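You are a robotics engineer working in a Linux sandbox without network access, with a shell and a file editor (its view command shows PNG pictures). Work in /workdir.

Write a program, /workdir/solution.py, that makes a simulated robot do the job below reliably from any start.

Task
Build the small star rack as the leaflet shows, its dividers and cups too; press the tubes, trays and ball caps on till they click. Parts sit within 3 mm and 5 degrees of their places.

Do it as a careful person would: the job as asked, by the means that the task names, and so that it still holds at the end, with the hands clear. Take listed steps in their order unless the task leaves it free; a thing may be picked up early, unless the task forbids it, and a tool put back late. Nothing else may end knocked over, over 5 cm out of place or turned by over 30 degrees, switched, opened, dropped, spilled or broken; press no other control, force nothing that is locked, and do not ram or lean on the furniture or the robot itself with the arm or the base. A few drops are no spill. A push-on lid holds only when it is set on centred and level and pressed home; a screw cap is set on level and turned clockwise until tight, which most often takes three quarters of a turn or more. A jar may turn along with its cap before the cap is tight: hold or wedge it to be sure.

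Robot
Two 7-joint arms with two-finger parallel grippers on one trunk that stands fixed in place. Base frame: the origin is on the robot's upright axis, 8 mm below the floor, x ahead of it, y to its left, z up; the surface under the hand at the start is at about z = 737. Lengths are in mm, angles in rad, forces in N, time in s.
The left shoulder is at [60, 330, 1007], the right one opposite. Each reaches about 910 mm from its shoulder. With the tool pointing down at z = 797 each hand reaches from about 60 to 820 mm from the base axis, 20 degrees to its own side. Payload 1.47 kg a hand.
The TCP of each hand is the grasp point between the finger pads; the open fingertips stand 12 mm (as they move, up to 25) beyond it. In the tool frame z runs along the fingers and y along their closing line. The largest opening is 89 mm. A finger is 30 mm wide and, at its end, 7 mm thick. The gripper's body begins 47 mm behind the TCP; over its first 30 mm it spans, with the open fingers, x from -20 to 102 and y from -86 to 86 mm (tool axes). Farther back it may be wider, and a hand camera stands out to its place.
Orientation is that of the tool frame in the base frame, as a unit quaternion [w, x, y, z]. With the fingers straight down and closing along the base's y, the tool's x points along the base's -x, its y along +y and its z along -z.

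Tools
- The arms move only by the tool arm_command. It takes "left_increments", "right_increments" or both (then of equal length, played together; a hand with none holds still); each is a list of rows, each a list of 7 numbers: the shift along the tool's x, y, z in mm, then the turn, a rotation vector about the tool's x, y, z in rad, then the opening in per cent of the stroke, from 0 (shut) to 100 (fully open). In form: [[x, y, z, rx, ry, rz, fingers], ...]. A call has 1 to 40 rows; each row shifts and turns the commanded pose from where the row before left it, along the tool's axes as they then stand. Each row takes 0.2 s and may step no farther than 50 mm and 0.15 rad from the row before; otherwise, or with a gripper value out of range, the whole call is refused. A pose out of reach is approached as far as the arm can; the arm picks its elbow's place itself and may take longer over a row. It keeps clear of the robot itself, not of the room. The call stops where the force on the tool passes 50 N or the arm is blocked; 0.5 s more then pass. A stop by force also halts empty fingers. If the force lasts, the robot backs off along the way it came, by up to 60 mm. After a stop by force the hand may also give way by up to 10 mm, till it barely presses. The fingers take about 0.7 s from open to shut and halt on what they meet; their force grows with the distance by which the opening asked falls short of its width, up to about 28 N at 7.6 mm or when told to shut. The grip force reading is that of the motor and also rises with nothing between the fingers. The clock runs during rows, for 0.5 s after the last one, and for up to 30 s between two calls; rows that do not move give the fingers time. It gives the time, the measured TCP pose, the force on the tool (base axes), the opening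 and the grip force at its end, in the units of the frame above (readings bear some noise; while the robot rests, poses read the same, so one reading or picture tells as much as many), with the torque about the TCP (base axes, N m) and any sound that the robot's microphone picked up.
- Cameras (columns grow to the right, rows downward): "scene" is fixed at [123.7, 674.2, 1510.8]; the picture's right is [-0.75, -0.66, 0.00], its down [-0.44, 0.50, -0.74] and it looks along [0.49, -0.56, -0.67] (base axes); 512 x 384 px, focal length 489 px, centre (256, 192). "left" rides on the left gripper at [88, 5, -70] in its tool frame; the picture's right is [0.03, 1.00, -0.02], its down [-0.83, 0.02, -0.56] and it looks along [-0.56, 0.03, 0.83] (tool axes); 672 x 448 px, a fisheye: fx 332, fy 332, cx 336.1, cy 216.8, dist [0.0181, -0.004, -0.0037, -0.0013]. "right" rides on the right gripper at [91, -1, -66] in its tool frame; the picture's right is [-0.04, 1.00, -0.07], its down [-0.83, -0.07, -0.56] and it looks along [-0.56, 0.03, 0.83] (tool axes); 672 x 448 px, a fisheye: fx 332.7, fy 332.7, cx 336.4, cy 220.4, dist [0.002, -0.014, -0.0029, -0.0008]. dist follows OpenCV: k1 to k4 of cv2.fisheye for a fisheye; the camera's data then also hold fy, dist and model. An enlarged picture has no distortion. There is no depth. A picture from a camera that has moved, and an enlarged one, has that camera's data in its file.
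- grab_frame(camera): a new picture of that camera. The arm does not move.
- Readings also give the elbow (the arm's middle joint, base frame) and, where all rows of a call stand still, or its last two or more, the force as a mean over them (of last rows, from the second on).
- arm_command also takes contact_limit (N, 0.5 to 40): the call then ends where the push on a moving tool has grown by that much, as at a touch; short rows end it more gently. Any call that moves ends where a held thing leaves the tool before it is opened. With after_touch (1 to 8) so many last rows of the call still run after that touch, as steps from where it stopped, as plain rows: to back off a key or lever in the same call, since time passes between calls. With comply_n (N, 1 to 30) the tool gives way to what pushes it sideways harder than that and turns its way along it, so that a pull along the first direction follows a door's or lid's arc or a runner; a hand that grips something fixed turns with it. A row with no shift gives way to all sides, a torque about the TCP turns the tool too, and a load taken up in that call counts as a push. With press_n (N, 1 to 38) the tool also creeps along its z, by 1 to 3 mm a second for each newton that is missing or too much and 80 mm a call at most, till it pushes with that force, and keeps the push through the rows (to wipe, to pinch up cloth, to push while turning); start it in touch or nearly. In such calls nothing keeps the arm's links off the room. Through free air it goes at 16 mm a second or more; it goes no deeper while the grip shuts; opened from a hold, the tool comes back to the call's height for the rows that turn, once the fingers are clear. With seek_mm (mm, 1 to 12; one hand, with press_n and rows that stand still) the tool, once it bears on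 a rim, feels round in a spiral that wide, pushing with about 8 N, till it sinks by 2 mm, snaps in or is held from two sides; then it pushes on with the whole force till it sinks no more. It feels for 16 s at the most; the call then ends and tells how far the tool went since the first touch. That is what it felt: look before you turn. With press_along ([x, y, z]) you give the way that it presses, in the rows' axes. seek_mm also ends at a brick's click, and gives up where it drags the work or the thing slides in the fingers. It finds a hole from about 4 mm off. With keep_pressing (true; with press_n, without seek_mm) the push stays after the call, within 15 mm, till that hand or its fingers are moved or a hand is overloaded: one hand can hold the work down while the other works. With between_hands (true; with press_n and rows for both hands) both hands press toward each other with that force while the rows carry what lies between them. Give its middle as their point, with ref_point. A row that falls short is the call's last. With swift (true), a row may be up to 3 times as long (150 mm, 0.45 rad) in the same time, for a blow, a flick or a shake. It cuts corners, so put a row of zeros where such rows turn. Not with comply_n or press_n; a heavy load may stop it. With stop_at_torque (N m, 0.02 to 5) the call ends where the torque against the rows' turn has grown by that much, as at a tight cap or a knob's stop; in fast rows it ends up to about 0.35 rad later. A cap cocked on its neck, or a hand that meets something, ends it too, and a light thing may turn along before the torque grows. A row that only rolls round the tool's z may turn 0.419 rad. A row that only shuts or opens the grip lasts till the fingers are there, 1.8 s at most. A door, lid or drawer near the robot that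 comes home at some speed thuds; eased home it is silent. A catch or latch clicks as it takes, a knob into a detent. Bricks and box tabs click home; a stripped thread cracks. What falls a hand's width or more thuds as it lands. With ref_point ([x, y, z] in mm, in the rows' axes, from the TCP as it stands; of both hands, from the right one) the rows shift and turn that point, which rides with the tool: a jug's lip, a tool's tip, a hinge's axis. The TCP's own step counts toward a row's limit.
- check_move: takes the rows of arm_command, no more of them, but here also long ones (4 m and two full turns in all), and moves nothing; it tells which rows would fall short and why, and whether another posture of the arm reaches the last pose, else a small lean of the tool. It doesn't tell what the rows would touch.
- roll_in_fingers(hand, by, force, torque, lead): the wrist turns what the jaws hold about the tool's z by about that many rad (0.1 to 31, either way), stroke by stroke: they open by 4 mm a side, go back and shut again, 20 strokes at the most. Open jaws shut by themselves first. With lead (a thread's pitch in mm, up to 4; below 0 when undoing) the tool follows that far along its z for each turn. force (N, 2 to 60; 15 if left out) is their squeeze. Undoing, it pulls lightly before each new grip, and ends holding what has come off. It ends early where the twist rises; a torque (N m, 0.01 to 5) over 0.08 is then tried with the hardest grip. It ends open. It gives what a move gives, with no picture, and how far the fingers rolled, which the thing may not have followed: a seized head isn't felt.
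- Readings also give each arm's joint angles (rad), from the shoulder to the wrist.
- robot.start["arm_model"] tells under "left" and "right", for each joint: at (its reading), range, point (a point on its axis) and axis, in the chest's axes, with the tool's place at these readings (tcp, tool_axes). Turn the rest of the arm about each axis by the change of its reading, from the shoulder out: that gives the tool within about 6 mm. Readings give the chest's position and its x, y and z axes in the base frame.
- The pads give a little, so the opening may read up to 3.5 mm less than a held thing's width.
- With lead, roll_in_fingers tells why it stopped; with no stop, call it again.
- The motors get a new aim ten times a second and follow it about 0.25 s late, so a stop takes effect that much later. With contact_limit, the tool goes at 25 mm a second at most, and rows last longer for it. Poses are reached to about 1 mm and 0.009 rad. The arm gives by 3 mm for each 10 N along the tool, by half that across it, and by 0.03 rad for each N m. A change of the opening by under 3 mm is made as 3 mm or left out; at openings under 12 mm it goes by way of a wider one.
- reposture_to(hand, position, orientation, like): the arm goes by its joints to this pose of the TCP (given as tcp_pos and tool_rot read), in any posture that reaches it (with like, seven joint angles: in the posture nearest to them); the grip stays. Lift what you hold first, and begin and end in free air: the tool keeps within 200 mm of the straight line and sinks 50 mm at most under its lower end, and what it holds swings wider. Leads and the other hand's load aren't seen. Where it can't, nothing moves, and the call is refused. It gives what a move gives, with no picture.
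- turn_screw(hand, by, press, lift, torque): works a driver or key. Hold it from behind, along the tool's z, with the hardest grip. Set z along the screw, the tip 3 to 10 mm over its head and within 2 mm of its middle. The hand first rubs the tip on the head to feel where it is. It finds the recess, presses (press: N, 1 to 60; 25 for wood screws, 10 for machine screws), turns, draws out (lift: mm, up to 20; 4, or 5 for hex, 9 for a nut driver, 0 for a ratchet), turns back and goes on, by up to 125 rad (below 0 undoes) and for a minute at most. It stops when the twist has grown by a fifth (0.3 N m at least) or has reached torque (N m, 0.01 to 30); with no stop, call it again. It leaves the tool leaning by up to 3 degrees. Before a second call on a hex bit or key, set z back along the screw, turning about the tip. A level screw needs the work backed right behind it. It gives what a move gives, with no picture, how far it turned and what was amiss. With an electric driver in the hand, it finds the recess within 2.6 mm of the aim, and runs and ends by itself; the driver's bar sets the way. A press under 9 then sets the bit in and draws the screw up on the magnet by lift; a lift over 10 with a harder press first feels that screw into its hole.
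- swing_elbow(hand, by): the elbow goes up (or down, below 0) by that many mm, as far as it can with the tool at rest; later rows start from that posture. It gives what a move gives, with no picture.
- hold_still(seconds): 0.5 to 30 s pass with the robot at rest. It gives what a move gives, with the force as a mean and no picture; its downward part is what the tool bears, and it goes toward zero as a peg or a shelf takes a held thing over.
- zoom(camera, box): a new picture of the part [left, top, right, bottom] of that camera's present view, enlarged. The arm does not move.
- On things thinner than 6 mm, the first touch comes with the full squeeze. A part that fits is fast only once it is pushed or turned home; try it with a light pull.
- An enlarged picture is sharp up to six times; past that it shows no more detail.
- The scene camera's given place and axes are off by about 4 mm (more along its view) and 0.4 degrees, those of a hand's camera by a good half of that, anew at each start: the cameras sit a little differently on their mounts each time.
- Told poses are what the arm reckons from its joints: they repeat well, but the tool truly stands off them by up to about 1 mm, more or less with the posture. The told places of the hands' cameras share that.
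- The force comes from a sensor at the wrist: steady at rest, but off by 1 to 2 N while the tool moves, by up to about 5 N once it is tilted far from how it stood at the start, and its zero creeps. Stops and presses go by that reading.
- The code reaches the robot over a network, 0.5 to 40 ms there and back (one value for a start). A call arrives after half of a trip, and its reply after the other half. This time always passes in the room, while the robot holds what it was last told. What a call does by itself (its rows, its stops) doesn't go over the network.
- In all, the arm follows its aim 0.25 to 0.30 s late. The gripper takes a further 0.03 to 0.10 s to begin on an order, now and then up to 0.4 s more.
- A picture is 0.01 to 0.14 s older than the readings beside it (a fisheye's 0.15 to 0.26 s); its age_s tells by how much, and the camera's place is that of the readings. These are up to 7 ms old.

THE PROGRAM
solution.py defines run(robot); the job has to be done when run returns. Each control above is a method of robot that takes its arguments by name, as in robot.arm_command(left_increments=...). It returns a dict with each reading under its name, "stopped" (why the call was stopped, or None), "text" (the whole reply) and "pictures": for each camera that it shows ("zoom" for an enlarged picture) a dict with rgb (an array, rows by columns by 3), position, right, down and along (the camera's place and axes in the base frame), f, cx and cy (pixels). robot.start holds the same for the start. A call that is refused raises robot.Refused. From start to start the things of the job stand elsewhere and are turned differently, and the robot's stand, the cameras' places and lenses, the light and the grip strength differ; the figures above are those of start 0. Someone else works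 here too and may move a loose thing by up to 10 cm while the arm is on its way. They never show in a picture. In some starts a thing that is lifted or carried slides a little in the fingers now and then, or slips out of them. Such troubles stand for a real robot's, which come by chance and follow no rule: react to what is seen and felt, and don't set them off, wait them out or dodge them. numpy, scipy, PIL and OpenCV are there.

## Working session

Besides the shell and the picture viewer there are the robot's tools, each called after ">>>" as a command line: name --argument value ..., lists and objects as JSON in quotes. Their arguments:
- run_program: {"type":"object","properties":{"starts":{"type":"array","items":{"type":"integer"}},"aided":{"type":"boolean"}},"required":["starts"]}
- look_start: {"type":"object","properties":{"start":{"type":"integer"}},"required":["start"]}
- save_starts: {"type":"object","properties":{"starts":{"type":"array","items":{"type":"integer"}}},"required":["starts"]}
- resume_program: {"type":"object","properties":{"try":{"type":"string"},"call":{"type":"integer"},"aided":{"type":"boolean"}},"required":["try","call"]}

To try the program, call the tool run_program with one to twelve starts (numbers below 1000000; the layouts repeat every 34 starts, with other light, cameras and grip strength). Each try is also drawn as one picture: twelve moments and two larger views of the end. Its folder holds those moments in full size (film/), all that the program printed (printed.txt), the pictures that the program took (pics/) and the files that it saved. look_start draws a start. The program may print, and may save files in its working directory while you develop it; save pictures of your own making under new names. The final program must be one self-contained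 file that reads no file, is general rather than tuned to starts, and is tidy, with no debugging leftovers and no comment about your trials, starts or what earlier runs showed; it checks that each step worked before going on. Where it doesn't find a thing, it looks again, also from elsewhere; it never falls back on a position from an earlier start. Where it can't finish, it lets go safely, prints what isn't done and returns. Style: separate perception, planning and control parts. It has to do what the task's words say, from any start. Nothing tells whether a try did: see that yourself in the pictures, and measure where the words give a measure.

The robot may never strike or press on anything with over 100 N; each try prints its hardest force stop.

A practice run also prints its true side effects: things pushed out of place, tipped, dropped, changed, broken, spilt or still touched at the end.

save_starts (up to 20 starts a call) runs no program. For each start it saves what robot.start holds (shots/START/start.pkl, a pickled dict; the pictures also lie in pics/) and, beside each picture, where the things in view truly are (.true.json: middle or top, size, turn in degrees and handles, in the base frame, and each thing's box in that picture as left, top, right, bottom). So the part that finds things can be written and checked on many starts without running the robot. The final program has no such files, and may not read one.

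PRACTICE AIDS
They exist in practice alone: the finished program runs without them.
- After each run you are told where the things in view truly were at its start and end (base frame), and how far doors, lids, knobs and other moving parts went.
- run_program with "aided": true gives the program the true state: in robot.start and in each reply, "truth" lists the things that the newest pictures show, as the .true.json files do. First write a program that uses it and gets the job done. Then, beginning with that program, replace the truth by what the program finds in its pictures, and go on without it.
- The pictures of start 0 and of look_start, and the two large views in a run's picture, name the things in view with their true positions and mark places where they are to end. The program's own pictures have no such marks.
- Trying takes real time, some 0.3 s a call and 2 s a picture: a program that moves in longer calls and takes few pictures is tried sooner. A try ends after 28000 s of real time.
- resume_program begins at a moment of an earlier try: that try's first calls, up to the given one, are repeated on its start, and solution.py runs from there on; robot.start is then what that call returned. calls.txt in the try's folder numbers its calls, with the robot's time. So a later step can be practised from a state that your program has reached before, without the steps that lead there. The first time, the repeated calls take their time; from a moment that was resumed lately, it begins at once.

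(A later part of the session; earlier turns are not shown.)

```bash
cd /workdir && cat src/40* src/50* src/55*
```

```text
# ======================================================================================
# PERCEPTION: what is known of the table, and keeping it up to date
# ======================================================================================

SURE = 0.42


def sphere_of_directions(count):
    heights, angles = 1 - (2 * np.arange(count) + 1) / count, np.arange(count) * 2.399963
    return np.c_[np.sqrt(1 - heights ** 2)[:, None] * np.c_[np.cos(angles), np.sin(angles)], heights]


def fit_cap(at, views, reach):
    """Fits a cap that may stand, lie or lean; its ball is found first, then the way that its sleeve points."""
    shape, ball = SHAPES["cap"], Shape().ball((0, 0, 0), BALL_RADIUS)
    near = pose(apply(at, Z * BALL_HEIGHT))
    ups = [up for up in sphere_of_directions(150) if up[2] > -0.55] + [Z, at[:3, 2]]
    guesses = [fit_resting("cap", at, views, reach, False).at]
    for rise in (-7, 0, 7) if len(views) < 2 else (0,):
        start = shifted(near, Z * rise)
        centre = search_pose(ball, start, views, start, (reach + 4, reach + 4, 0 if len(views) < 2 else 9), (0, 0, 0), 0.9)[:3, 3]
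        poses = [pose(centre - BALL_HEIGHT * up, swing(Z, up)) for up in ups]
        guesses += sorted(poses, key=lambda guess: -edge_support(shape, guess, views, 150, 0.9).support)[:3]
    fits = []
    for guess in guesses:
        free = Freedom(guess @ pose(Z * BALL_HEIGHT), (1.5, 1.5, 1.5), (8, 8, 0))
        fits.append(refine_pose(shape, guess, views, free, reaches=(1.5, 1.0, 0.6, 0.4), most=300))
    return max(fits, key=lambda fit: fit.support)


def fit_held(load, views):
    """Fits a part between the fingers, where it may have slid or turned; the pose is in the base frame."""
    shape, tool = load.part.shape, views[0].tool
    at, pads = tool @ load.held, tool @ pose(load.grasp.pad)
    round_ = load.part.kind in ("tube", "cap")
    best = Fit(at)
    for shift, swivel, step in ((3, 4, 0.7), (12, 24, 1.3)):
        guess = search_pose(shape, at, views, pads, (shift, 0, shift), (0, swivel * (2 if load.part.kind == "cap" else 1), 0), step)
        guess = search_pose(shape, guess, views, pads, (0, 0, 0), (8, 0, 8) if load.part.kind == "cap" else (2 * (not round_), 0, 0), 0.7)
        free = Freedom(pads, (shift / 2, 0.3, shift / 2), (5, 6, 5) if load.part.kind == "cap" else (1.5, swivel / 2, 1))
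        fit = refine_pose(shape, guess, views, free, at, (1.4, 0.9, 0.6, 0.4))
        if fit.support > best.support + 0.03:
            best = fit
        if best.support > 0.7:
            break
    return best


class Scene:
    """The board and the parts that are on it or in the rack; a part that is held or lost is not among them."""

    def __init__(self):
        self.board, self.parts = level_pose(505, 0, BOARD_GUESS), []

    @property
    def built(self):
        return [part for part in self.parts if part.seat is not None]

    @property
    def loose(self):
        return [part for part in self.parts if part.seat is None]

    @property
    def rack(self):
        return self.built[0].at @ inverse(self.built[0].seat)

    def others(self, part):
        return [other for other in self.parts if other is not part]

    def move_rack(self, rack):
        for part in self.built:
            part.at = rack @ part.seat

    def missing(self, held=()):
        """How many of each colour and kind are not accounted for."""
        known = [(part.colour, part.kind) for part in self.parts + list(held)]
        return {sort: count - known.count(sort) for sort, count in KIT.items() if known.count(sort) < count}

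    def floors(self, overhead):
        """Where a part may rest: the board, the table, and the inside of each tray."""
        floors = overhead.floors()
        for tray in self.parts:
            if tray.kind == "tray":
                local = (overhead.cells - tray.at[:2, 3]) @ tray.at[:2, :2]
                floors.append((tray.at[2, 3] + FLOOR_TOP, (np.abs(local) < POSTS[0] - 5).all(-1)))
        return floors

    def find(self, views, held=(), middle=None, half=(310, 560)):
        """Adds the missing parts that some views show, within a window."""
        overhead = Overhead(views, self.board, self.board[:2, 3] if middle is None else middle[:2], half)
        for (colour, kind), count in self.missing(held).items():
            floors = overhead.floors() if middle is None or kind == "tray" else self.floors(overhead)
            self.parts += find_parts(overhead, colour, kind, count, self.parts, floors)

    def level_board(self):
        """Takes the board's height from the parts that stand on it, which tell it better than its rim."""
        feet = [part.at[2, 3] for part in self.loose if part.kind != "tray" and tilt_of(part.at) < 0.1]
        feet = [foot for foot in feet if abs(foot - self.board[2, 3]) < 4]
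        if len(feet) > 3:
            self.board = shifted(self.board, Z * (np.median(feet) - self.board[2, 3]))

    def least_seen(self, views, hint):
        """The spot on the table near a hint that the views show least."""
        spots = apply(self.board, grid(steps(220, 20), steps(500, 20), [12]))
        seen = sum(trust(view, spots, view.project(spots)) * ~view.mask(self.parts).blockers.hides(spots, view.eye) for view in views)
        merit = np.exp(-length(spots[:, :2] - hint[:2]) / 220) / (0.25 + seen)
        for part in self.parts:
            merit[part.shape.distance(apply(inverse(part.at), spots)) < 8] = 0
        return spots[ndimage.uniform_filter(merit.reshape(23, -1), 5, mode="constant").argmax()]

    def refit(self, part, views):
        """Fits a loose part again in close views, and tells whether it is still there."""
        for view in part.views + views:
            view.mask(self.others(part))
        fit = fit_cap(part.at, part.views + views, 6) if part.kind == "cap" else fit_resting(part.kind, part.at, views, 6)
        fit = edge_support(part.shape, fit.at, views)
        if fit.support < SURE or fit.count < 30:
            return False
        part.at, part.views = fit.at, views
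        return True

    def forget_moved(self, view, target):
        """Drops the loose parts near a target that a view should show, and does not."""
        for part in self.loose:
            if part is not target and length(part.middle - target.middle) < 220:
                view.mask(self.others(part))
                before = edge_support(part.shape, part.at, [view])
                points = apply(part.at, PROBES[part.kind])
                in_sight = view.holds(view.project(points), 20) & ~view.blockers.hides(points, view.eye, 2.0)
                if in_sight.mean() > 0.7 and before.support < 0.33 and view.scale(part.middle) > 1.1:
                    if fit_resting(part.kind, part.at, [view], 5, False).support < 0.33:
                        self.parts.remove(part)

    def fit_rack(self, views, also=(), without=None):
        """Fits the rack by its top tray and the tubes on it, and tells whether it is still there."""
        built = [part for part in self.built if part is not without]
        level = max(part.seat[2, 3] for part in built if part.kind == "tray")
        shape, top = Shape(), [part for part in built if part.kind in ("tray", "tube") and part.seat[2, 3] > level - 1]
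        for part in top:
            shape.add(part.shape, part.seat)
        for view in views:
            view.mask([part for part in self.parts if part not in top] + list(also))
        middle = apply(self.rack, Z * (level + RIM))
        frame = level_pose(*middle, yaw_of(self.rack))
        rack = frame @ pose(-Z * (level + RIM))
        for shift, yaw, step in ((3, 1.5, 0.8), (14, 8, 1.8)):
            guess = search_pose(shape, rack, views, frame, (shift, shift, 0), (0, 0, yaw), step)
            guess = search_pose(shape, guess, views, frame, (2, 2, 3), (0, 0, 0), 0.8)
            fit = refine_pose(shape, guess, views, Freedom(frame, (shift, shift, 1.5), (0.3, 0.3, yaw)), rack)
            if fit.support > SURE + 0.1:
                break
        if fit.support > SURE:
            self.move_rack(fit.at)
        return fit.support > SURE

    def fit_seated(self, part, views):
        """Fits a part that should be at its seat, apart from the rest of the rack."""
        for view in views:
            view.mask(self.others(part))
        frame = part.at @ pose(Z * {"cup": HOOK_UNDERSIDE, "tray": PEG}.get(part.kind, 0))
        round_ = part.kind in ("tube", "cap")
        guess = search_pose(part.shape, shifted(part.at, Z * 3), views, frame, (0, 0, 6), (3, 3, 0), 0.7)
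        free = Freedom(frame, (0.4, 0.4, 4) if round_ else (1, 1, 4), (1.5, 1.5, 0) if round_ else (2, 2, 1))
        return refine_pose(part.shape, guess, views, free, part.at, (1.4, 0.9, 0.6, 0.4))


# ======================================================================================
# PLANNING: what an arm can reach
# ======================================================================================

DOWN = np.diag([-1.0, 1.0, -1.0])


def tool_axes(way, spin):
    """Axes of a tool that points along a way; with the way straight down, spin 0 has its camera toward the robot."""
    return swing(-Z, unit(way)) @ turn(Z * spin) @ DOWN


def spin_of(tool):
    return yaw_of(swing(tool[:3, 2], -Z) @ tool[:3, :3] @ DOWN)


def many_turns(axis, angles):
    cross = np.cross(np.eye(3), axis)
    return np.eye(3) + np.sin(angles)[:, None, None] * cross + (1 - np.cos(angles))[:, None, None] * (cross @ cross)


class Chain:
    """An arm's joints. It is solved for many poses at once, always in the posture with the elbow on top."""

    def __init__(self, start, side):
        model = start["arm_model"][side]
        chest = pose(start["chest position"], np.transpose(start["chest axes"]))
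        self.points = apply(chest, model["point"])
        self.axes = unit(np.array(model["axis"]) @ chest[:3, :3].T)
        self.zero, self.limits = np.array(model["at"]), np.array(model["range"])
        self.tool = chest @ pose(model["tcp"], np.transpose(model["tool_axes"]))
        self.shoulder = self.points[0]
        self.span = length(self.points[3] - self.points[1]) + length(self.points[4] - self.points[3])
        self.handed = -np.sign(self.axes[0, 2])

    def forward(self, joints):
        """Tool poses, and a point on the axis and the axis of each joint."""
        motion = np.tile(np.eye(4), (len(joints), 1, 1))
        points, axes = np.empty((2, len(joints), 7, 3))
        for k, (point, axis) in enumerate(zip(self.points, self.axes)):
            points[:, k], axes[:, k] = motion[:, :3, :3] @ point + motion[:, :3, 3], motion[:, :3, :3] @ axis
            step = np.tile(np.eye(4), (len(joints), 1, 1))
            step[:, :3, :3] = many_turns(axis, joints[:, k] - self.zero[k])
            step[:, :3, 3] = point - step[:, :3, :3] @ point
            motion = motion @ step
        return motion @ self.tool, points, axes

    def bearing(self, tools):
        """Direction from the shoulder to the flange, seen from above."""
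        way = tools[..., :3, 3] - 150 * tools[..., :3, 2] - self.shoulder
        return np.arctan2(way[..., 1], way[..., 0])

    def solve(self, tools):
        """Joint angles for tool poses, and by how much (about in mm) they miss them."""
        joints = np.tile([0, 0.3, 0, 1.8, 0, 1.2, 0], (len(tools), 1))
        joints[:, 0] = -self.handed * self.bearing(tools)
        free = np.array([1, 1, 0, 1, 1, 1, 1])
        for round_ in range(24):
            reached, points, axes = self.forward(joints)
            if round_ < 2:
                across, along = (np.sum(tools[:, :3, 0] * reached[:, :3, k], 1) for k in (1, 0))
                joints[:, 6] += np.arctan2(across, along) * np.sum(axes[:, 6] * reached[:, :3, 2], 1)
                continue
            twist = Rotation.from_matrix(tools[:, :3, :3] @ reached[:, :3, :3].transpose(0, 2, 1)).as_rotvec()
            miss = np.hstack([tools[:, :3, 3] - reached[:, :3, 3], 250 * twist])
            slopes = np.concatenate([np.cross(axes, reached[:, None, :3, 3] - points), 250 * axes], 2) * free[:, None]
            normal = slopes @ slopes.transpose(0, 2, 1) + 15.0 ** 2 * np.eye(7)
            change = np.linalg.solve(normal, slopes @ miss[..., None])[..., 0]
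            joints += change / np.maximum(np.abs(change).max(1, keepdims=True) / 0.4, 1)
            joints[:, 3] = np.maximum(joints[:, 3], 0.5)
        joints[:, 6] = wrap(joints[:, 6])
        return joints, length(miss)

    def strain(self, tools, counted=7):
        """For each tool pose a cost that is infinite out of reach, points along the wrist and the forearm, and the joints."""
        joints, miss = self.solve(tools)
        points = self.forward(joints)[1]
        stretch = length(points[:, 4] - self.shoulder) / self.span
        room = np.minimum(joints - self.limits[:, 0], self.limits[:, 1] - joints)[:, :counted].min(1)
        cost = (np.maximum(stretch - 0.86, 0) / 0.08) ** 2 + (np.maximum(0.42 - stretch, 0) / 0.05) ** 2
        cost += (np.maximum(0.6 - room, 0) / 0.35) ** 2 + (joints[:, 4] / 1.2) ** 2 + (np.maximum(joints[:, 5] - 1.9, 0) / 0.4) ** 2
        cost += (np.maximum(0.55 - joints[:, 5], 0) / 0.25) ** 2
        cost[(miss > 1) | (stretch > 0.98) | (room < 0.12) | (joints[:, 5] < 0.15) | (np.abs(joints[:, 4]) > 2)] = np.inf
        wrist, elbow = points[:, 4], points[:, 3]
        knuckle = tools[:, :3, 3] - 245 * tools[:, :3, 2]
        return cost, np.stack([knuckle, wrist] + [wrist + share * (elbow - wrist) for share in (0.25, 0.5, 0.75)], 1), joints

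    def winding(self, tool, last_joint):
        """The tool's spin, counted so that it changes without a jump over the last joint's whole range."""
        guess = self.bearing(tool) + self.handed * last_joint + math.pi
        return guess + wrap(spin_of(tool) - guess)


# ======================================================================================
# PLANNING: room for the hand, and routes through free air
# ======================================================================================

class Trouble(Exception):
    """A step did not go as planned."""


SKINS = {kind: shape.skin(1.0) for kind, shape in SHAPES.items()}
HULLS = {kind: shape.skin(9.0) for kind, shape in SHAPES.items()}
MAP_CORNER, MAP_SIZE = np.array((60, -800)), np.array((960, 1600))


def stamp(heights, points):
    cells = np.clip(np.rint(points[:, :2] - MAP_CORNER).astype(int), 0, MAP_SIZE - 1)
    np.maximum.at(heights.ravel(), cells @ (MAP_SIZE[1], 1), points[:, 2].astype(np.float32))


@functools.lru_cache(maxsize=2)
def ground(x, y, top, yaw):
    """Heights of the table and the board, with the leaflet behind the board and the things beside it fenced off."""
    board = level_pose(x, y, top, yaw)
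    cells = grid(*[np.arange(corner, corner + size) for corner, size in zip(MAP_CORNER, MAP_SIZE)]).reshape(*MAP_SIZE, 2)
    local = (cells - (x, y)) @ board[:2, :2]
    heights = np.where((np.abs(local) <= BOARD_HALF).all(-1), 0.0, -BOARD_THICKNESS)
    heights += np.clip(2 * (local[..., 0] - BOARD_HALF[0] - 30), 0, 280) * (local[..., 1] > 50)
    heights = np.where(np.abs(local[..., 1]) > BOARD_HALF[1] + 160, np.maximum(heights, 140), heights)
    heights = (heights + top).astype(np.float32)
    stamp(heights, apply(board, STANDS.skin(1.0)))
    return heights


class Terrain:
    """The height of whatever stands on the table, as seen from above."""

    def __init__(self, board, parts):
        self.top, self.widened = board[2, 3], {}
        self.fine = ground(*board[:3, 3], yaw_of(board)).copy()
        for part in parts:
            stamp(self.fine, apply(part.at, SKINS[part.kind]))

    def heights(self, points, margin):
        """The greatest height within a margin (mm) to the side of each point."""
        cell = 1 if margin < 10 else 4
        if margin not in self.widened:
            pooled = cv2.dilate(self.fine, np.ones((cell, cell)), anchor=(0, 0))[::cell, ::cell]
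            reach = steps(round(margin / cell), 1)
            self.widened[margin] = cv2.dilate(pooled, (np.hypot(reach[:, None], reach) <= reach[-1] + 0.3).astype(np.uint8))
        rows, columns = (np.clip(points[..., k] - MAP_CORNER[k] + 0.5, 0, MAP_SIZE[k] - 1).astype(int) // cell for k in (0, 1))
        return self.widened[margin][rows, columns]

    def rise(self, points, margin):
        """By how much each set of points has to rise to be over everything within a margin to the side."""
        return (self.heights(points, margin) - points[..., 2]).max(-1)

    def rise_in_transit(self, points, margin):
        """The same with that margin below too, and high enough to pass over a tube that stands anywhere."""
        return np.maximum(self.rise(points, margin), self.top + TUBE_LENGTH - points[..., 2].min(-1)) + margin


@functools.lru_cache(maxsize=64)
def hand_points(arm, opening):
    """Points on the fingers, and on the rest of the hand, in the tool frame."""
    fingers, body = finger_shape(opening), hand_shape(opening, arm.mount).skin(13.0)
    return fingers.skin(5.5), body[fingers.distance(body) > 0.5]


ARM_RADIUS = 56
# Margins to the side (mm), each with the cost of having less.
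FINGER_ROOM = ((2, np.inf), (4, 1.0), (8, 0.3))
BODY_ROOM = ((6, np.inf), (16, 0.7), (28, 0.2))
ARM_ROOM = ((ARM_RADIUS, np.inf), (ARM_RADIUS + 28, 0.7))


def rate(arm, terrain, tools, opening, lift=0.0):
    """A cost for going down to each tool pose from a little above: infinite where the arm can't or has no room."""
    cost = 0.5 * (tools[:, 2, 1] / 0.15) ** 2
    cost[(tools[:, 2, 2] > -0.45) | (cost > 4) | (length(tools[:, :3, 3] - arm.chain.shoulder) > 930)] = np.inf
    for points, levels, below in zip(hand_points(arm, round(opening)), (FINGER_ROOM, BODY_ROOM), (0, 1)):
        open_ = np.flatnonzero(np.isfinite(cost))
        placed = apply_each(tools[open_], points)
        for margin, penalty in levels:
            cost[open_[terrain.rise(placed, margin) + max(below * margin, 0.7) > 0]] += penalty
    open_ = np.flatnonzero(np.isfinite(cost))
    if len(open_):
        strain, links, joints = arm.chain.strain(np.concatenate([tools[open_], shifted(tools[open_], Z * lift)]))
        cost[open_] += strain.reshape(2, -1).max(0) + 0.08 * np.abs(joints[:len(open_), 6] - arm.joints[6])
        for margin, penalty in ARM_ROOM:
            cost[open_[terrain.rise(links[:len(open_)], margin) + margin > 0]] += penalty
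    return cost


def upper_hull(xs, ys):
    """The lowest concave curve that lies over the points, at their xs."""
    hull = []
    for x, y in zip(xs, ys):
        while len(hull) > 1 and (hull[-1][0] - hull[-2][0]) * (y - hull[-2][1]) >= (hull[-1][1] - hull[-2][1]) * (x - hull[-2][0]):
            hull.pop()
        hull.append((x, y))
    return np.interp(xs, *np.transpose(hull))


def resample(poses, marks, count):
    """So many poses along a path, evenly spaced by the marks that its poses bear; the first pose is left out."""
    places = np.interp(np.linspace(0, marks[-1], count + 1)[1:], marks, np.arange(len(poses)))
    firsts = np.minimum(places.astype(int), len(poses) - 2)
    return [between(poses[first], poses[first + 1], place - first) for first, place in zip(firsts, places)]


def mileage(poses):
    """How far the hand's outer parts have gone at each pose of a path."""
    gaps = np.array([gap_between(a, b) for a, b in zip(poses, poses[1:])])
    return np.r_[0, np.cumsum(np.maximum(gaps[:, 0], 300 * gaps[:, 1]) + 1e-6)]


# Margins (mm) of a route, each with the longest row that keeps within it and with how far from the ends it holds.
PACES = ((6, 8.0, -1), (12, 20.0, 20), (24, 42.0, 55))


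def arc_over(terrain, body, start, goal, spins, via, extra):
    """A path that turns the tool evenly, bends toward a via point, and arches over what is in its way."""
    corners = [start[:3, 3], (start[:3, 3] + goal[:3, 3]) / 2 + via, goal[:3, 3]]
    flat = length(np.diff(corners, axis=0)[:, :2]).sum()
    span = flat + 150 * (abs(spins[1] - spins[0]) + angle_between(start[:3, 2], goal[:3, 2]))
    shares = np.linspace(0, 1, math.ceil(span / 8) + 2)
    tools = np.array([pose((1 - s) ** 2 * corners[0] + 2 * s * (1 - s) * corners[1] + s * s * corners[2],
                           tool_axes((1 - s) * start[:3, 2] + s * goal[:3, 2], (1 - s) * spins[0] + s * spins[1])) for s in shares])
    placed, from_ends = apply_each(tools, body), span * np.minimum(shares, 1 - shares)
    rise = np.max([terrain.rise_in_transit(placed, margin) * (from_ends > far) for margin, _, far in PACES], 0)
    rise = np.maximum(rise, 0) + extra * (from_ends > 0)
    tools[:, 2, 3] = upper_hull(shares, tools[:, 2, 3] + rise)
    path = [start, *tools, goal]
    marks = mileage(path)
    return np.array([start] + resample(path, marks, math.ceil(marks[-1] / 7)))


def plan_route(arm, terrain, goal):
    """Poses, one to a row, that take the hand and its load to a goal; the rows are short where there is little room."""
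    body = np.vstack([hand_shape(opening, arm.mount).skin(16.0) for opening in {round(arm.opening), round(max(arm.opening, arm.asked))}]
                     + ([apply(arm.load.held, HULLS[arm.load.part.kind])] if arm.load else []))
    spins = arm.chain.winding(arm.aim, arm.joints[6]), arm.chain.winding(goal, arm.chain.solve(goal[None])[0][0, 6])
    inward = unit((arm.chain.shoulder - (arm.aim[:3, 3] + goal[:3, 3]) / 2) * (1, 1, 0))
    vias = [(0 * X, 0), (160 * inward, 0), (-200 * X, 0), (360 * inward, 0), (-400 * X, 0), (0 * X, 70), (260 * inward, 70), (-160 * inward, 0)]
    best_cost, best = np.inf, None
    for via, extra in vias:
        path = arc_over(terrain, body, arm.aim, goal, spins, via, extra)
        strain, links, _ = arm.chain.strain(path[::3], 6)
        inner = slice(1, -1) if len(strain) > 2 else slice(None)
        tight = (terrain.rise(links[inner], ARM_RADIUS) + ARM_RADIUS > 0).any()
        cost = min(strain[inner].max(), 60) + 30 * tight + len(path) / 40
        if cost < best_cost:
            best_cost, best = cost, path
        if not tight and strain[inner].max() < max(strain[0], strain[-1]) + 1 and path[:, 2, 3].max() < path[[0, -1], 2, 3].max() + 120:
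            break
    if best_cost >= 60:
        raise Trouble(f"the {arm.side} arm has no way to where it should go")
    placed, marks = apply_each(best, body), mileage(best)
    pace = np.max([np.where(terrain.rise_in_transit(placed, margin) < 2, row, PACES[0][1]) for margin, row, _ in PACES], 0)
    pace = np.minimum(ndimage.minimum_filter1d(pace, 7), 8 + 0.7 * np.minimum(marks + 10, marks[-1] - marks))
    times = np.r_[0, np.cumsum(np.diff(marks) / np.minimum(pace[1:], pace[:-1]))]
    return resample(best, times, math.ceil(times[-1]))
```

```bash
cd /workdir && cat src/60* src/70*
```

```text
# ======================================================================================
# PLANNING: grasps, places to put things, and poses to press and to look from
# ======================================================================================

class Grasp:
    """A pinch of a part: the tool's pose in the part's frame, the width between the pads, and where on them it sits."""

    def __init__(self, tool, width, pad, cost=0.0):
        self.tool, self.width, self.pad, self.cost = tool, width, pad, cost
        self.opening = width + (11.0 if width < 6 else 9.0)


def pinch(point, width, yaw, tilt, pad=(0, 10), cost=0.0, twist=0):
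    """The grasp of a point of a part by a point of the pads (along x, and back from the tips); angles in degrees.

    With yaw 0 the fingers close along the part's y; a positive tilt about that line raises the camera."""
    axes = turn(Z * yaw * DEG) @ DOWN @ turn(Y * tilt * DEG) @ turn(Z * twist * DEG)
    pad = np.array((pad[0], 0, fingertip(width) - pad[1]))
    return Grasp(pose(point - axes @ pad, axes), width, pad, cost)


def lean_cost(tilt):
    return 0.35 * (tilt / 30) ** 2


# A round part that lies is taken with a corner of the pads, by a tool that leans as far as it will over the seat.
BALL = Z * BALL_HEIGHT
GRASPS = {
    "tray": [pinch((88, 0, RIM - 12), 3, yaw, tilt, (0, 12), lean_cost(tilt)) for yaw in (90, -90) for tilt in range(-30, 31, 10)],
    "divider": [pinch(Z * 31, 3.1, 90, tilt, cost=lean_cost(tilt)) for tilt in range(-45, 31, 15)],
    "tube": [pinch(Z * 58, 16, 0, tilt, (0, 11), lean_cost(tilt)) for tilt in range(-30, 31, 15)]
    + [pinch(Z * 50, 16, 0, tilt, (-10, 5.6), 1.5) for tilt in (-35, -45, -55)]
    + [pinch(Z * 35, 16, 0, -90, (0, 6.5), 1.5)],
    "cap": [pinch(BALL, 21, 0, tilt, (0, 9), lean_cost(tilt)) for tilt in (-25, -12, 0, 20)]
    + [pinch(BALL, 21, 0, tilt, (-8.5, 6.8), 0.8 + lean_cost(tilt + 42)) for tilt in (-26, -34, -42, -50, -58, -70, -110)]
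    + [pinch(BALL, 21, 0, 56, (8.5, 6.8), 2.0)]
    + [pinch(BALL, 21, 0, tilt, (0, depth), cost) for tilt in (-83, 83) for depth, cost in ((8, 1.2), (3.8, 6.0))]
    + [pinch(Z * 14, 28, 0, -90, (x, 7.5), 3.0, twist) for x in (-7, 0, 7) for twist in (90, -90)],
    "cup": [pinch((18.1, 0, 36), 1.8, yaw, tilt, cost=lean_cost(tilt)) for yaw in (90, -90) for tilt in range(-20, 21, 10)]
    + [pinch((3, 0, 30), 56, yaw, tilt, cost=1.2 + lean_cost(tilt)) for yaw in (0, 180) for tilt in (-45, -30, -15, 0, 20, 45)],
}


def spins(count):
    return np.array([level_pose(0, 0, 0, 2 * math.pi * k / count) for k in range(count)])


# The moves that bring each kind onto itself.
SYMMETRIES = {"tray": spins(2), "divider": spins(2), "cup": spins(1), "cap": spins(24),
              "tube": np.concatenate([spins(24), pose(Z * TUBE_LENGTH, turn(Y * math.pi)) @ spins(24)])}
ROUND = ("tube", "cap")
APPROACH = 35.0


def squared_up(kind, at):
    """A round part's pose turned about its own axis so that its y is level, or along the base's y if it stands."""
    if kind not in ROUND:
        return at
    level = np.cross(Z, at[:3, 2]) if tilt_of(at) > 0.1 else np.cross(at[:3, 2], X)
    return at @ level_pose(0, 0, 0, math.atan2(-level @ at[:3, 0], level @ at[:3, 1]))


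def nearest_like(kind, goal, at):
    """Of the poses in which a part looks as it does at a goal, the one nearest to a given pose."""
    goal = min(goal @ SYMMETRIES[kind], key=lambda other: gap_between(other, at)[1])
    return pose(goal[:3, 3], swing(at[:3, 2], goal[:3, 2]) @ at[:3, :3]) if kind in ROUND else goal


def rate_grasps(arms, terrain, kind, poses, grasps=None):
    """The cost and the best tool pose of each grasp of a part at some poses: arms by poses by grasps."""
    grasps = grasps or GRASPS[kind]
    poses = np.array([squared_up(kind, at) for at in poses])
    tools = poses[:, None, None] @ SYMMETRIES[kind] @ np.array([grasp.tool for grasp in grasps])[:, None]
    costs, openings = np.empty((len(arms), *tools.shape[:3])), np.array([grasp.opening for grasp in grasps])
    for (k, arm), opening in itertools.product(enumerate(arms), set(openings)):
        chosen = tools[:, openings == opening]
        costs[k][:, openings == opening] = rate(arm, terrain, chosen.reshape(-1, 4, 4), opening, APPROACH).reshape(chosen.shape[:3])
    best = np.take_along_axis(tools[None], costs.argmin(-1)[..., None, None, None], 3)[:, :, :, 0]
    return costs.min(-1) + [grasp.cost / 2 for grasp in grasps], best


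class Load:
    """A part in a hand; held is its pose in the tool frame."""

    def __init__(self, part, grasp, held):
        self.part, self.grasp, self.held = part, grasp, held

    def as_grasp(self):
        return Grasp(inverse(self.held), self.grasp.width, self.grasp.pad)


class Pick:
    """How to take a part so that the same hand can bring it to a goal."""

    def __init__(self, arm, grasp, tool, cost):
        self.arm, self.grasp, self.tool, self.cost = arm, grasp, tool, cost


HARDEST = 16.0


def plan_pick(arms, terrain, part, goal):
    """The best Pick, or None; the terrain is without the part."""
    costs, tools = rate_grasps(arms, terrain, part.kind, [part.at, goal])
    totals = costs.sum(1) + [[0.0 if arm.busy else 0.3] for arm in arms]
    k, g = np.unravel_index(totals.argmin(), totals.shape)
    return Pick(arms[k], GRASPS[part.kind][g], tools[k, 0, g], totals[k, g]) if totals[k, g] < HARDEST else None


def plan_put(arm, terrain, goal):
    """The tool pose that brings an arm's load to a goal, or None."""
    load = arm.load
    costs, tools = rate_grasps([arm], terrain, load.part.kind, [goal], [load.as_grasp()])
    return tools[0, 0, 0] if costs.min() < HARDEST else None


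def transfer_costs(arms, scene, parts, goals):
    """The cost of bringing each of some like parts to each goal with one hand."""
    ends = rate_grasps(arms, Terrain(scene.board, scene.built), parts[0].kind, goals)[0]
    starts = [rate_grasps(arms, Terrain(scene.board, scene.others(part)), part.kind, [part.at])[0] for part in parts]
    return np.array([(start + ends).min((0, 2)) for start in starts])


def choose_pair(arms, scene, parts, goals):
    """Which part to bring to which goal next, as two indices; the rest should stay easy too."""
    costs = np.minimum(transfer_costs(arms, scene, parts, goals), HARDEST)
    if len(parts) > len(goals):
        costs = costs - np.clip(250 - length([part.middle[:2] - scene.rack[:2, 3] for part in parts]), 0, None)[:, None] / 25
    return min(zip(*linear_sum_assignment(costs)), key=lambda pair: costs[pair])


FOOTPRINT = {"tray": 116, "divider": 60, "tube": 36, "cap": 16, "cup": 38}


def free_spots(terrain, board, kind, count=7):
    """Roomy spots on the bare board, well apart, those between the two arms first."""
    radius = FOOTPRINT[kind]
    spots = apply(board, grid(*[steps(half - radius - 8, 10) for half in BOARD_HALF], [0]))
    spots = spots[terrain.heights(spots, radius + 12) < terrain.top + 1]
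    crowding = sum(terrain.heights(spots, radius + margin) > terrain.top + height for margin, height in ((32, 1), (56, 20), (96, 100)))
    chosen = []
    for spot in spots[np.argsort(length(spots[:, :2] - (400, 0)) + 90 * crowding)]:
        if len(chosen) < count and all(length(spot - other) > 70 for other in chosen):
            chosen.append(spot)
    return chosen


def resting_poses(kind, spot):
    """Ways to put a part down at a spot; a round one may also lie."""
    rests = RESTS[kind] if kind in ROUND else RESTS[kind][:1]
    return [level_pose(*spot, yaw) @ rest for rest, period in rests
            for yaw in np.arange(0, max(360 if kind == "cup" else period, 1), 30) * DEG]


def plan_stopover(arms, now, later, board, kind, first_leg, goal):
    """Where to put a part down so that it can be taken from there to a goal, or None.

    now and later are the terrains of the two legs; first_leg rates resting poses in a terrain."""
    both = Terrain(board, [])
    both.fine = np.maximum(now.fine, later.fine)
    rests = [rest for spot in free_spots(both, board, kind) for rest in resting_poses(kind, spot)]
    if not rests:
        return None
    costs = rate_grasps(arms, later, kind, [goal] + rests)[0]
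    second = (costs[:, :1] + costs[:, 1:]).min((0, 2))
    totals = first_leg(rests) + np.minimum(second, HARDEST + 4) + [0.5 * (tilt_of(rest) > 0.5) for rest in rests]
    return rests[totals.argmin()] if np.isfinite(totals.min()) else None


def plan_relay(arms, scene, part, goal, later=None):
    """Where to put a loose part down first, as it can't go to its goal from where it is, or later won't be able to."""
    now = Terrain(scene.board, scene.others(part))

    def first_leg(rests):
        costs = rate_grasps(arms, now, part.kind, [part.at] + rests)[0]
        totals = (costs[:, :1] + costs[:, 1:]).min((0, 2))
        return np.where(totals < HARDEST, totals, np.inf)

    return plan_stopover(arms, now, later or now, scene.board, part.kind, first_leg, goal)


def plan_unload(arms, arm, scene, goal):
    """Where an arm can put its load down for another try."""
    now, load = Terrain(scene.board, scene.parts), arm.load

    def first_leg(rests):
        return rate_grasps([arm], now, load.part.kind, rests, [load.as_grasp()])[0][0, :, 0]

    return plan_stopover(arms, now, now, scene.board, load.part.kind, first_leg, goal)


def stays_in_reach(arms, part, goal, later):
    """Whether a part can still be taken, for a goal or a stopover, when the terrain has become a later one."""
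    costs = rate_grasps(arms, later, part.kind, [part.at, goal])[0]
    return costs.sum(1).min() < HARDEST / 2 or (part.kind in ROUND and costs[:, 0].min() < 2.5)


def outside_rack(sites, points, beyond=(8, 8)):
    """How far the nearest of some points is from the outline of a rack at each site."""
    local = (points[None, :, :2] - sites[:, None, :2, 3]) @ sites[:, :2, :2]
    return length(np.maximum(np.abs(local) - POSTS[0] - beyond, 0)).min(1)


def choose_site(arms, scene, base):
    """The base tray's place: flat on the board, in easy reach to the top, and with room round it. It may stay."""
    board = scene.board
    places = grid(steps(105, 7.5), steps(200, 20), [0], np.arange(0, 180, 15) * DEG)
    sites = np.array([base.at] + [board @ level_pose(*place) for place in places])
    feet = apply_each(sites, np.c_[POSTS, np.zeros(4)])
    stretch = np.min([length(feet[..., :2] - arm.chain.shoulder[:2]) for arm in arms], 0)
    cost = np.sum((np.maximum(stretch - 570, 0) / 70) ** 2, 1) + 1.5 * sites[:, 0, 0] ** 2
    cost += (sites[:, 1, 3] / 80) ** 2 + 1.5 * (np.arange(len(sites)) > 0)
    cost[(np.abs(apply(inverse(board), feet)[..., :2]) > BOARD_HALF - 9).any((1, 2))] = np.inf
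    cost[outside_rack(sites, apply(board, STANDS.skin(8.0))) < 2] = np.inf
    dividers = []
    for part in scene.others(base):
        open_ = np.flatnonzero(np.isfinite(cost))
        gap = outside_rack(sites[open_], apply(part.at, HULLS[part.kind][::1 + len(HULLS[part.kind]) // 300]))
        cost[open_] += np.where(gap < 8, 2.0 if part.kind == "cap" else 8.0 if part.kind != "tray" else np.inf, 0)
        cost[open_] += np.clip(1 - gap / {"cap": 110, "cup": 90, "tube": 50, "tray": 30, "divider": 25}[part.kind], 0, 1)
        if part.kind == "divider":
            dividers.append(outside_rack(sites, part.middle[None]))
    for gap in np.sort(dividers, 0)[2:]:
        cost += 3 * np.clip(1 - gap / 85, 0, 1)
    if not np.isfinite(cost.min()):
        raise Trouble("there is no room for the rack on the board")
    return sites[cost.argmin()]


def many_tools(leans, spin_count):
    """Axes of tools that lean by some angles (degrees) toward eight sides, with so many spins each."""
    ways = [turn(Z * side * math.pi / 4) @ turn(Y * lean * DEG) @ -Z for lean in leans for side in range(8 if lean else 1)]
    return np.array([pose(axes=tool_axes(way, 2 * math.pi * k / spin_count)) for way in ways for k in range(spin_count)])


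LOOKING_TOOLS = many_tools((0, 13, 26, 40, 55), 12)
PRESSING_TOOLS = np.array([level_pose(0, 0, 0, yaw) @ pose(axes=DOWN @ turn(Y * tilt * DEG))
                           for yaw in np.arange(0, 360, 15) * DEG for tilt in (0, -12, -22, -32, 15, 28)])


def best_tool(arms, terrain, tools, costs, opening, lift=0.0):
    """The arm and the tool pose with the least cost, counting the given costs of the poses (arms by poses)."""
    totals = np.array([costs[k] + rate(arm, terrain, tools[k], opening, lift) + 0.4 * (not arm.busy) for k, arm in enumerate(arms)])
    k, n = np.unravel_index(totals.argmin(), totals.shape)
    if totals[k, n] > 2 * HARDEST:
        raise Trouble("no arm can get there")
    return arms[k], tools[k][n]


def plan_press(arms, terrain, spot):
    """The arm, and the pose at which its shut fingertips just touch a spot from above."""
    tools = PRESSING_TOOLS.copy()
    slant = tools[:, 2, 0]
    noses = np.stack([-11.9 * np.sign(slant.round(3)), 0 * slant, fingertip(0) - 4 + 0 * slant], 1)
    tools[:, :3, 3] = spot + 4 * Z - np.einsum("nij,nj->ni", tools[:, :3, :3], noses)
    costs = (np.abs(slant) > 0.01) * 0.6 + (slant / 0.35) ** 2
    arm, tool = best_tool(arms, terrain, [shifted(tools, 5 * Z)] * len(arms), [costs] * len(arms), 0, 20)
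    return arm, shifted(tool, -5 * Z)


def plan_look(arms, terrain, target, distance, way=-Z, spin=None):
    """The arm and the pose from which its camera sees a target from a distance, as nearly along a way as can be."""
    tools, costs = [], []
    for arm in arms:
        sights = LOOKING_TOOLS[:, :3, :3] @ arm.mount[:3, :3] @ unit((0, -0.14, 1))
        cost = (np.arccos(np.clip(sights @ unit(way), -1, 1)) / 0.25) ** 2
        if spin is not None:
            cost += np.array([wrap(spin_of(tool) - spin) / 0.7 for tool in LOOKING_TOOLS]) ** 2
        near = np.argsort(cost)[:90]
        tools.append(shifted(LOOKING_TOOLS[near], target - distance * sights[near] - LOOKING_TOOLS[near, :3, :3] @ arm.mount[:3, 3]))
        body = hand_shape(STROKE, arm.mount).skin(16.0)
        if arm.load:
            body = np.vstack([body, apply(arm.load.held, HULLS[arm.load.part.kind])])
        blocked = terrain.rise_in_transit(apply_each(tools[-1], body), 12) > 0
        costs.append(np.where(blocked, np.inf, cost[near] + 5.0 * bool(arm.load)))
    return best_tool(arms, terrain, tools, costs, STROKE)


# ======================================================================================
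# CONTROL: one arm with its hand and camera
# ======================================================================================

class Arm:
    """at is the tool's measured pose, aim the commanded one; an arm is busy while it is out of its rest pose."""

    def __init__(self, robot, side):
        self.robot, self.side = robot, side
        self.chain = Chain(robot.start, side)
        self.load, self.busy, self.clicks = None, True, 0
        self.read(robot.start)
        self.aim, self.asked = self.at, STROKE
        self.rest = pose((330, math.copysign(480, self.chain.shoulder[1]), 1100), tool_axes(-Z, math.pi))
        self.lens = View(robot.start["pictures"][side])
        self.told_mount = inverse(self.at) @ self.lens.told
        self.mount = calibrate_mount(self.lens, self.told_mount, self.opening)

    def read(self, reply):
        w, x, y, z = reply[self.side + "_tool_rot"]
        self.at = pose(reply[self.side + "_tcp_pos"], Rotation.from_quat([x, y, z, w]).as_matrix())
        self.opening = reply[self.side + "_opening"]
        self.force = np.array(reply[self.side + "_wrist_force"])
        self.joints = np.array(reply[self.side + "_joint angles"])
        self.elbow = np.array(reply[self.side + "_elbow"])
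        self.stopped = reply["stopped"]
        heard = str(reply.get("heard", ""))
        self.clicks += heard.count("snap") + heard.count("click")

    def rows(self, poses):
        moves = [inverse(a) @ b for a, b in zip([self.aim] + poses, poses)]
        return [[float(value) for value in (*move[:3, 3], *turn_of(move), 100 * self.asked / STROKE)] for move in moves]

    def command(self, poses, **options):
        """Plays poses, one to a row, and tells whether all of them were played."""
        for first in range(0, len(poses), 40):
            batch = poses[first:first + 40]
            self.read(self.robot.arm_command(**{self.side + "_increments": self.rows(batch)}, **options))
            if self.stopped:
                way = unit(batch[-1][:3, 3] - self.aim[:3, 3])
                on_line = shifted(self.aim, way * (way @ (self.at[:3, 3] - self.aim[:3, 3])))
                self.aim = on_line if "row's line" in self.stopped else self.at
                if self.load and "left the tool" in self.stopped:
                    raise Slipped(self)
                return False
            self.aim = batch[-1]
        return True

    def line_to(self, goal, step):
        distance, angle = gap_between(self.aim, goal)
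        count = max(math.ceil(max(distance, 300 * angle) / step - 1e-3), 1)
        return [between(self.aim, goal, (k + 1) / count) for k in range(count)]

    def follow(self, poses):
        """Plays poses through free air, and makes sure that the hand ends at the last one."""
        goal = poses[-1]
        for _ in range(3):
            if not self.command(poses + [goal]) and "left the tool" not in self.stopped:
                raise Trouble(f"the {self.side} arm was stopped on its way")
            if gap_between(self.at, self.aim)[0] > 1.5:
                self.command([self.aim] * 2)
            distance, angle = gap_between(self.at, goal)
            if distance < 2.5 and angle < 0.025:
                self.aim = between(self.aim, self.at, 0.35)
                return
            self.aim = self.at
            if distance > 40:
                break
            poses = self.line_to(goal, 8)
        raise Trouble(f"the {self.side} arm fell short")

    def move(self, goal, step=10.0):
        self.follow(self.line_to(goal, step))

    def feel(self, goal, force, step=5.0):
        """Goes straight toward a goal till the push grows by a force; tells how many mm are left."""
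        self.command(self.line_to(goal, step) + [goal], contact_limit=force)
        return float(length(goal[:3, 3] - self.at[:3, 3])) if self.stopped else 0.0

    def set_opening(self, width):
        self.asked = width
        self.command([self.aim])

    def raise_elbow(self):
        """Brings the elbow back on top, where the planner takes it to be."""
        sunk = self.chain.forward(self.chain.solve(self.at[None])[0])[1][0, 3, 2] - self.elbow[2]
        if sunk > 35:
            self.read(self.robot.swing_elbow(hand=self.side, by=float(sunk)))

    def look(self, target=None, radius=60.0):
        """A picture of the hand's camera, enlarged around a target if one is given."""
        picture = None
        if target is not None:
            self.lens.camera = self.at @ self.mount
            middle, half = self.lens.project(target), max(radius * self.lens.scale(target), 56)
            box = np.clip([middle - half, middle + half], 0, self.lens.size)
            if (box[1] - box[0]).min() > half:
                picture = self.robot.zoom(camera=self.side, box=[int(value) for value in box.ravel()])["pictures"]["zoom"]
        if picture is None:
            picture = self.robot.grab_frame(camera=self.side)["pictures"][self.side]
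        view = View(picture, inverse(self.told_mount) @ self.mount)
        view.tool = view.told @ inverse(self.told_mount)
        view.hand.add_solids(hand_shape(self.opening, self.mount), view.tool)
        return view.mask([])


class Slipped(Trouble):
    """An arm no longer holds its load."""

    def __init__(self, arm):
        super().__init__(f"the {arm.load.part} is not in the {arm.side} hand")
        self.where = apply(arm.at @ arm.load.held, PROBES[arm.load.part.kind].mean(0))
        arm.load = None
```

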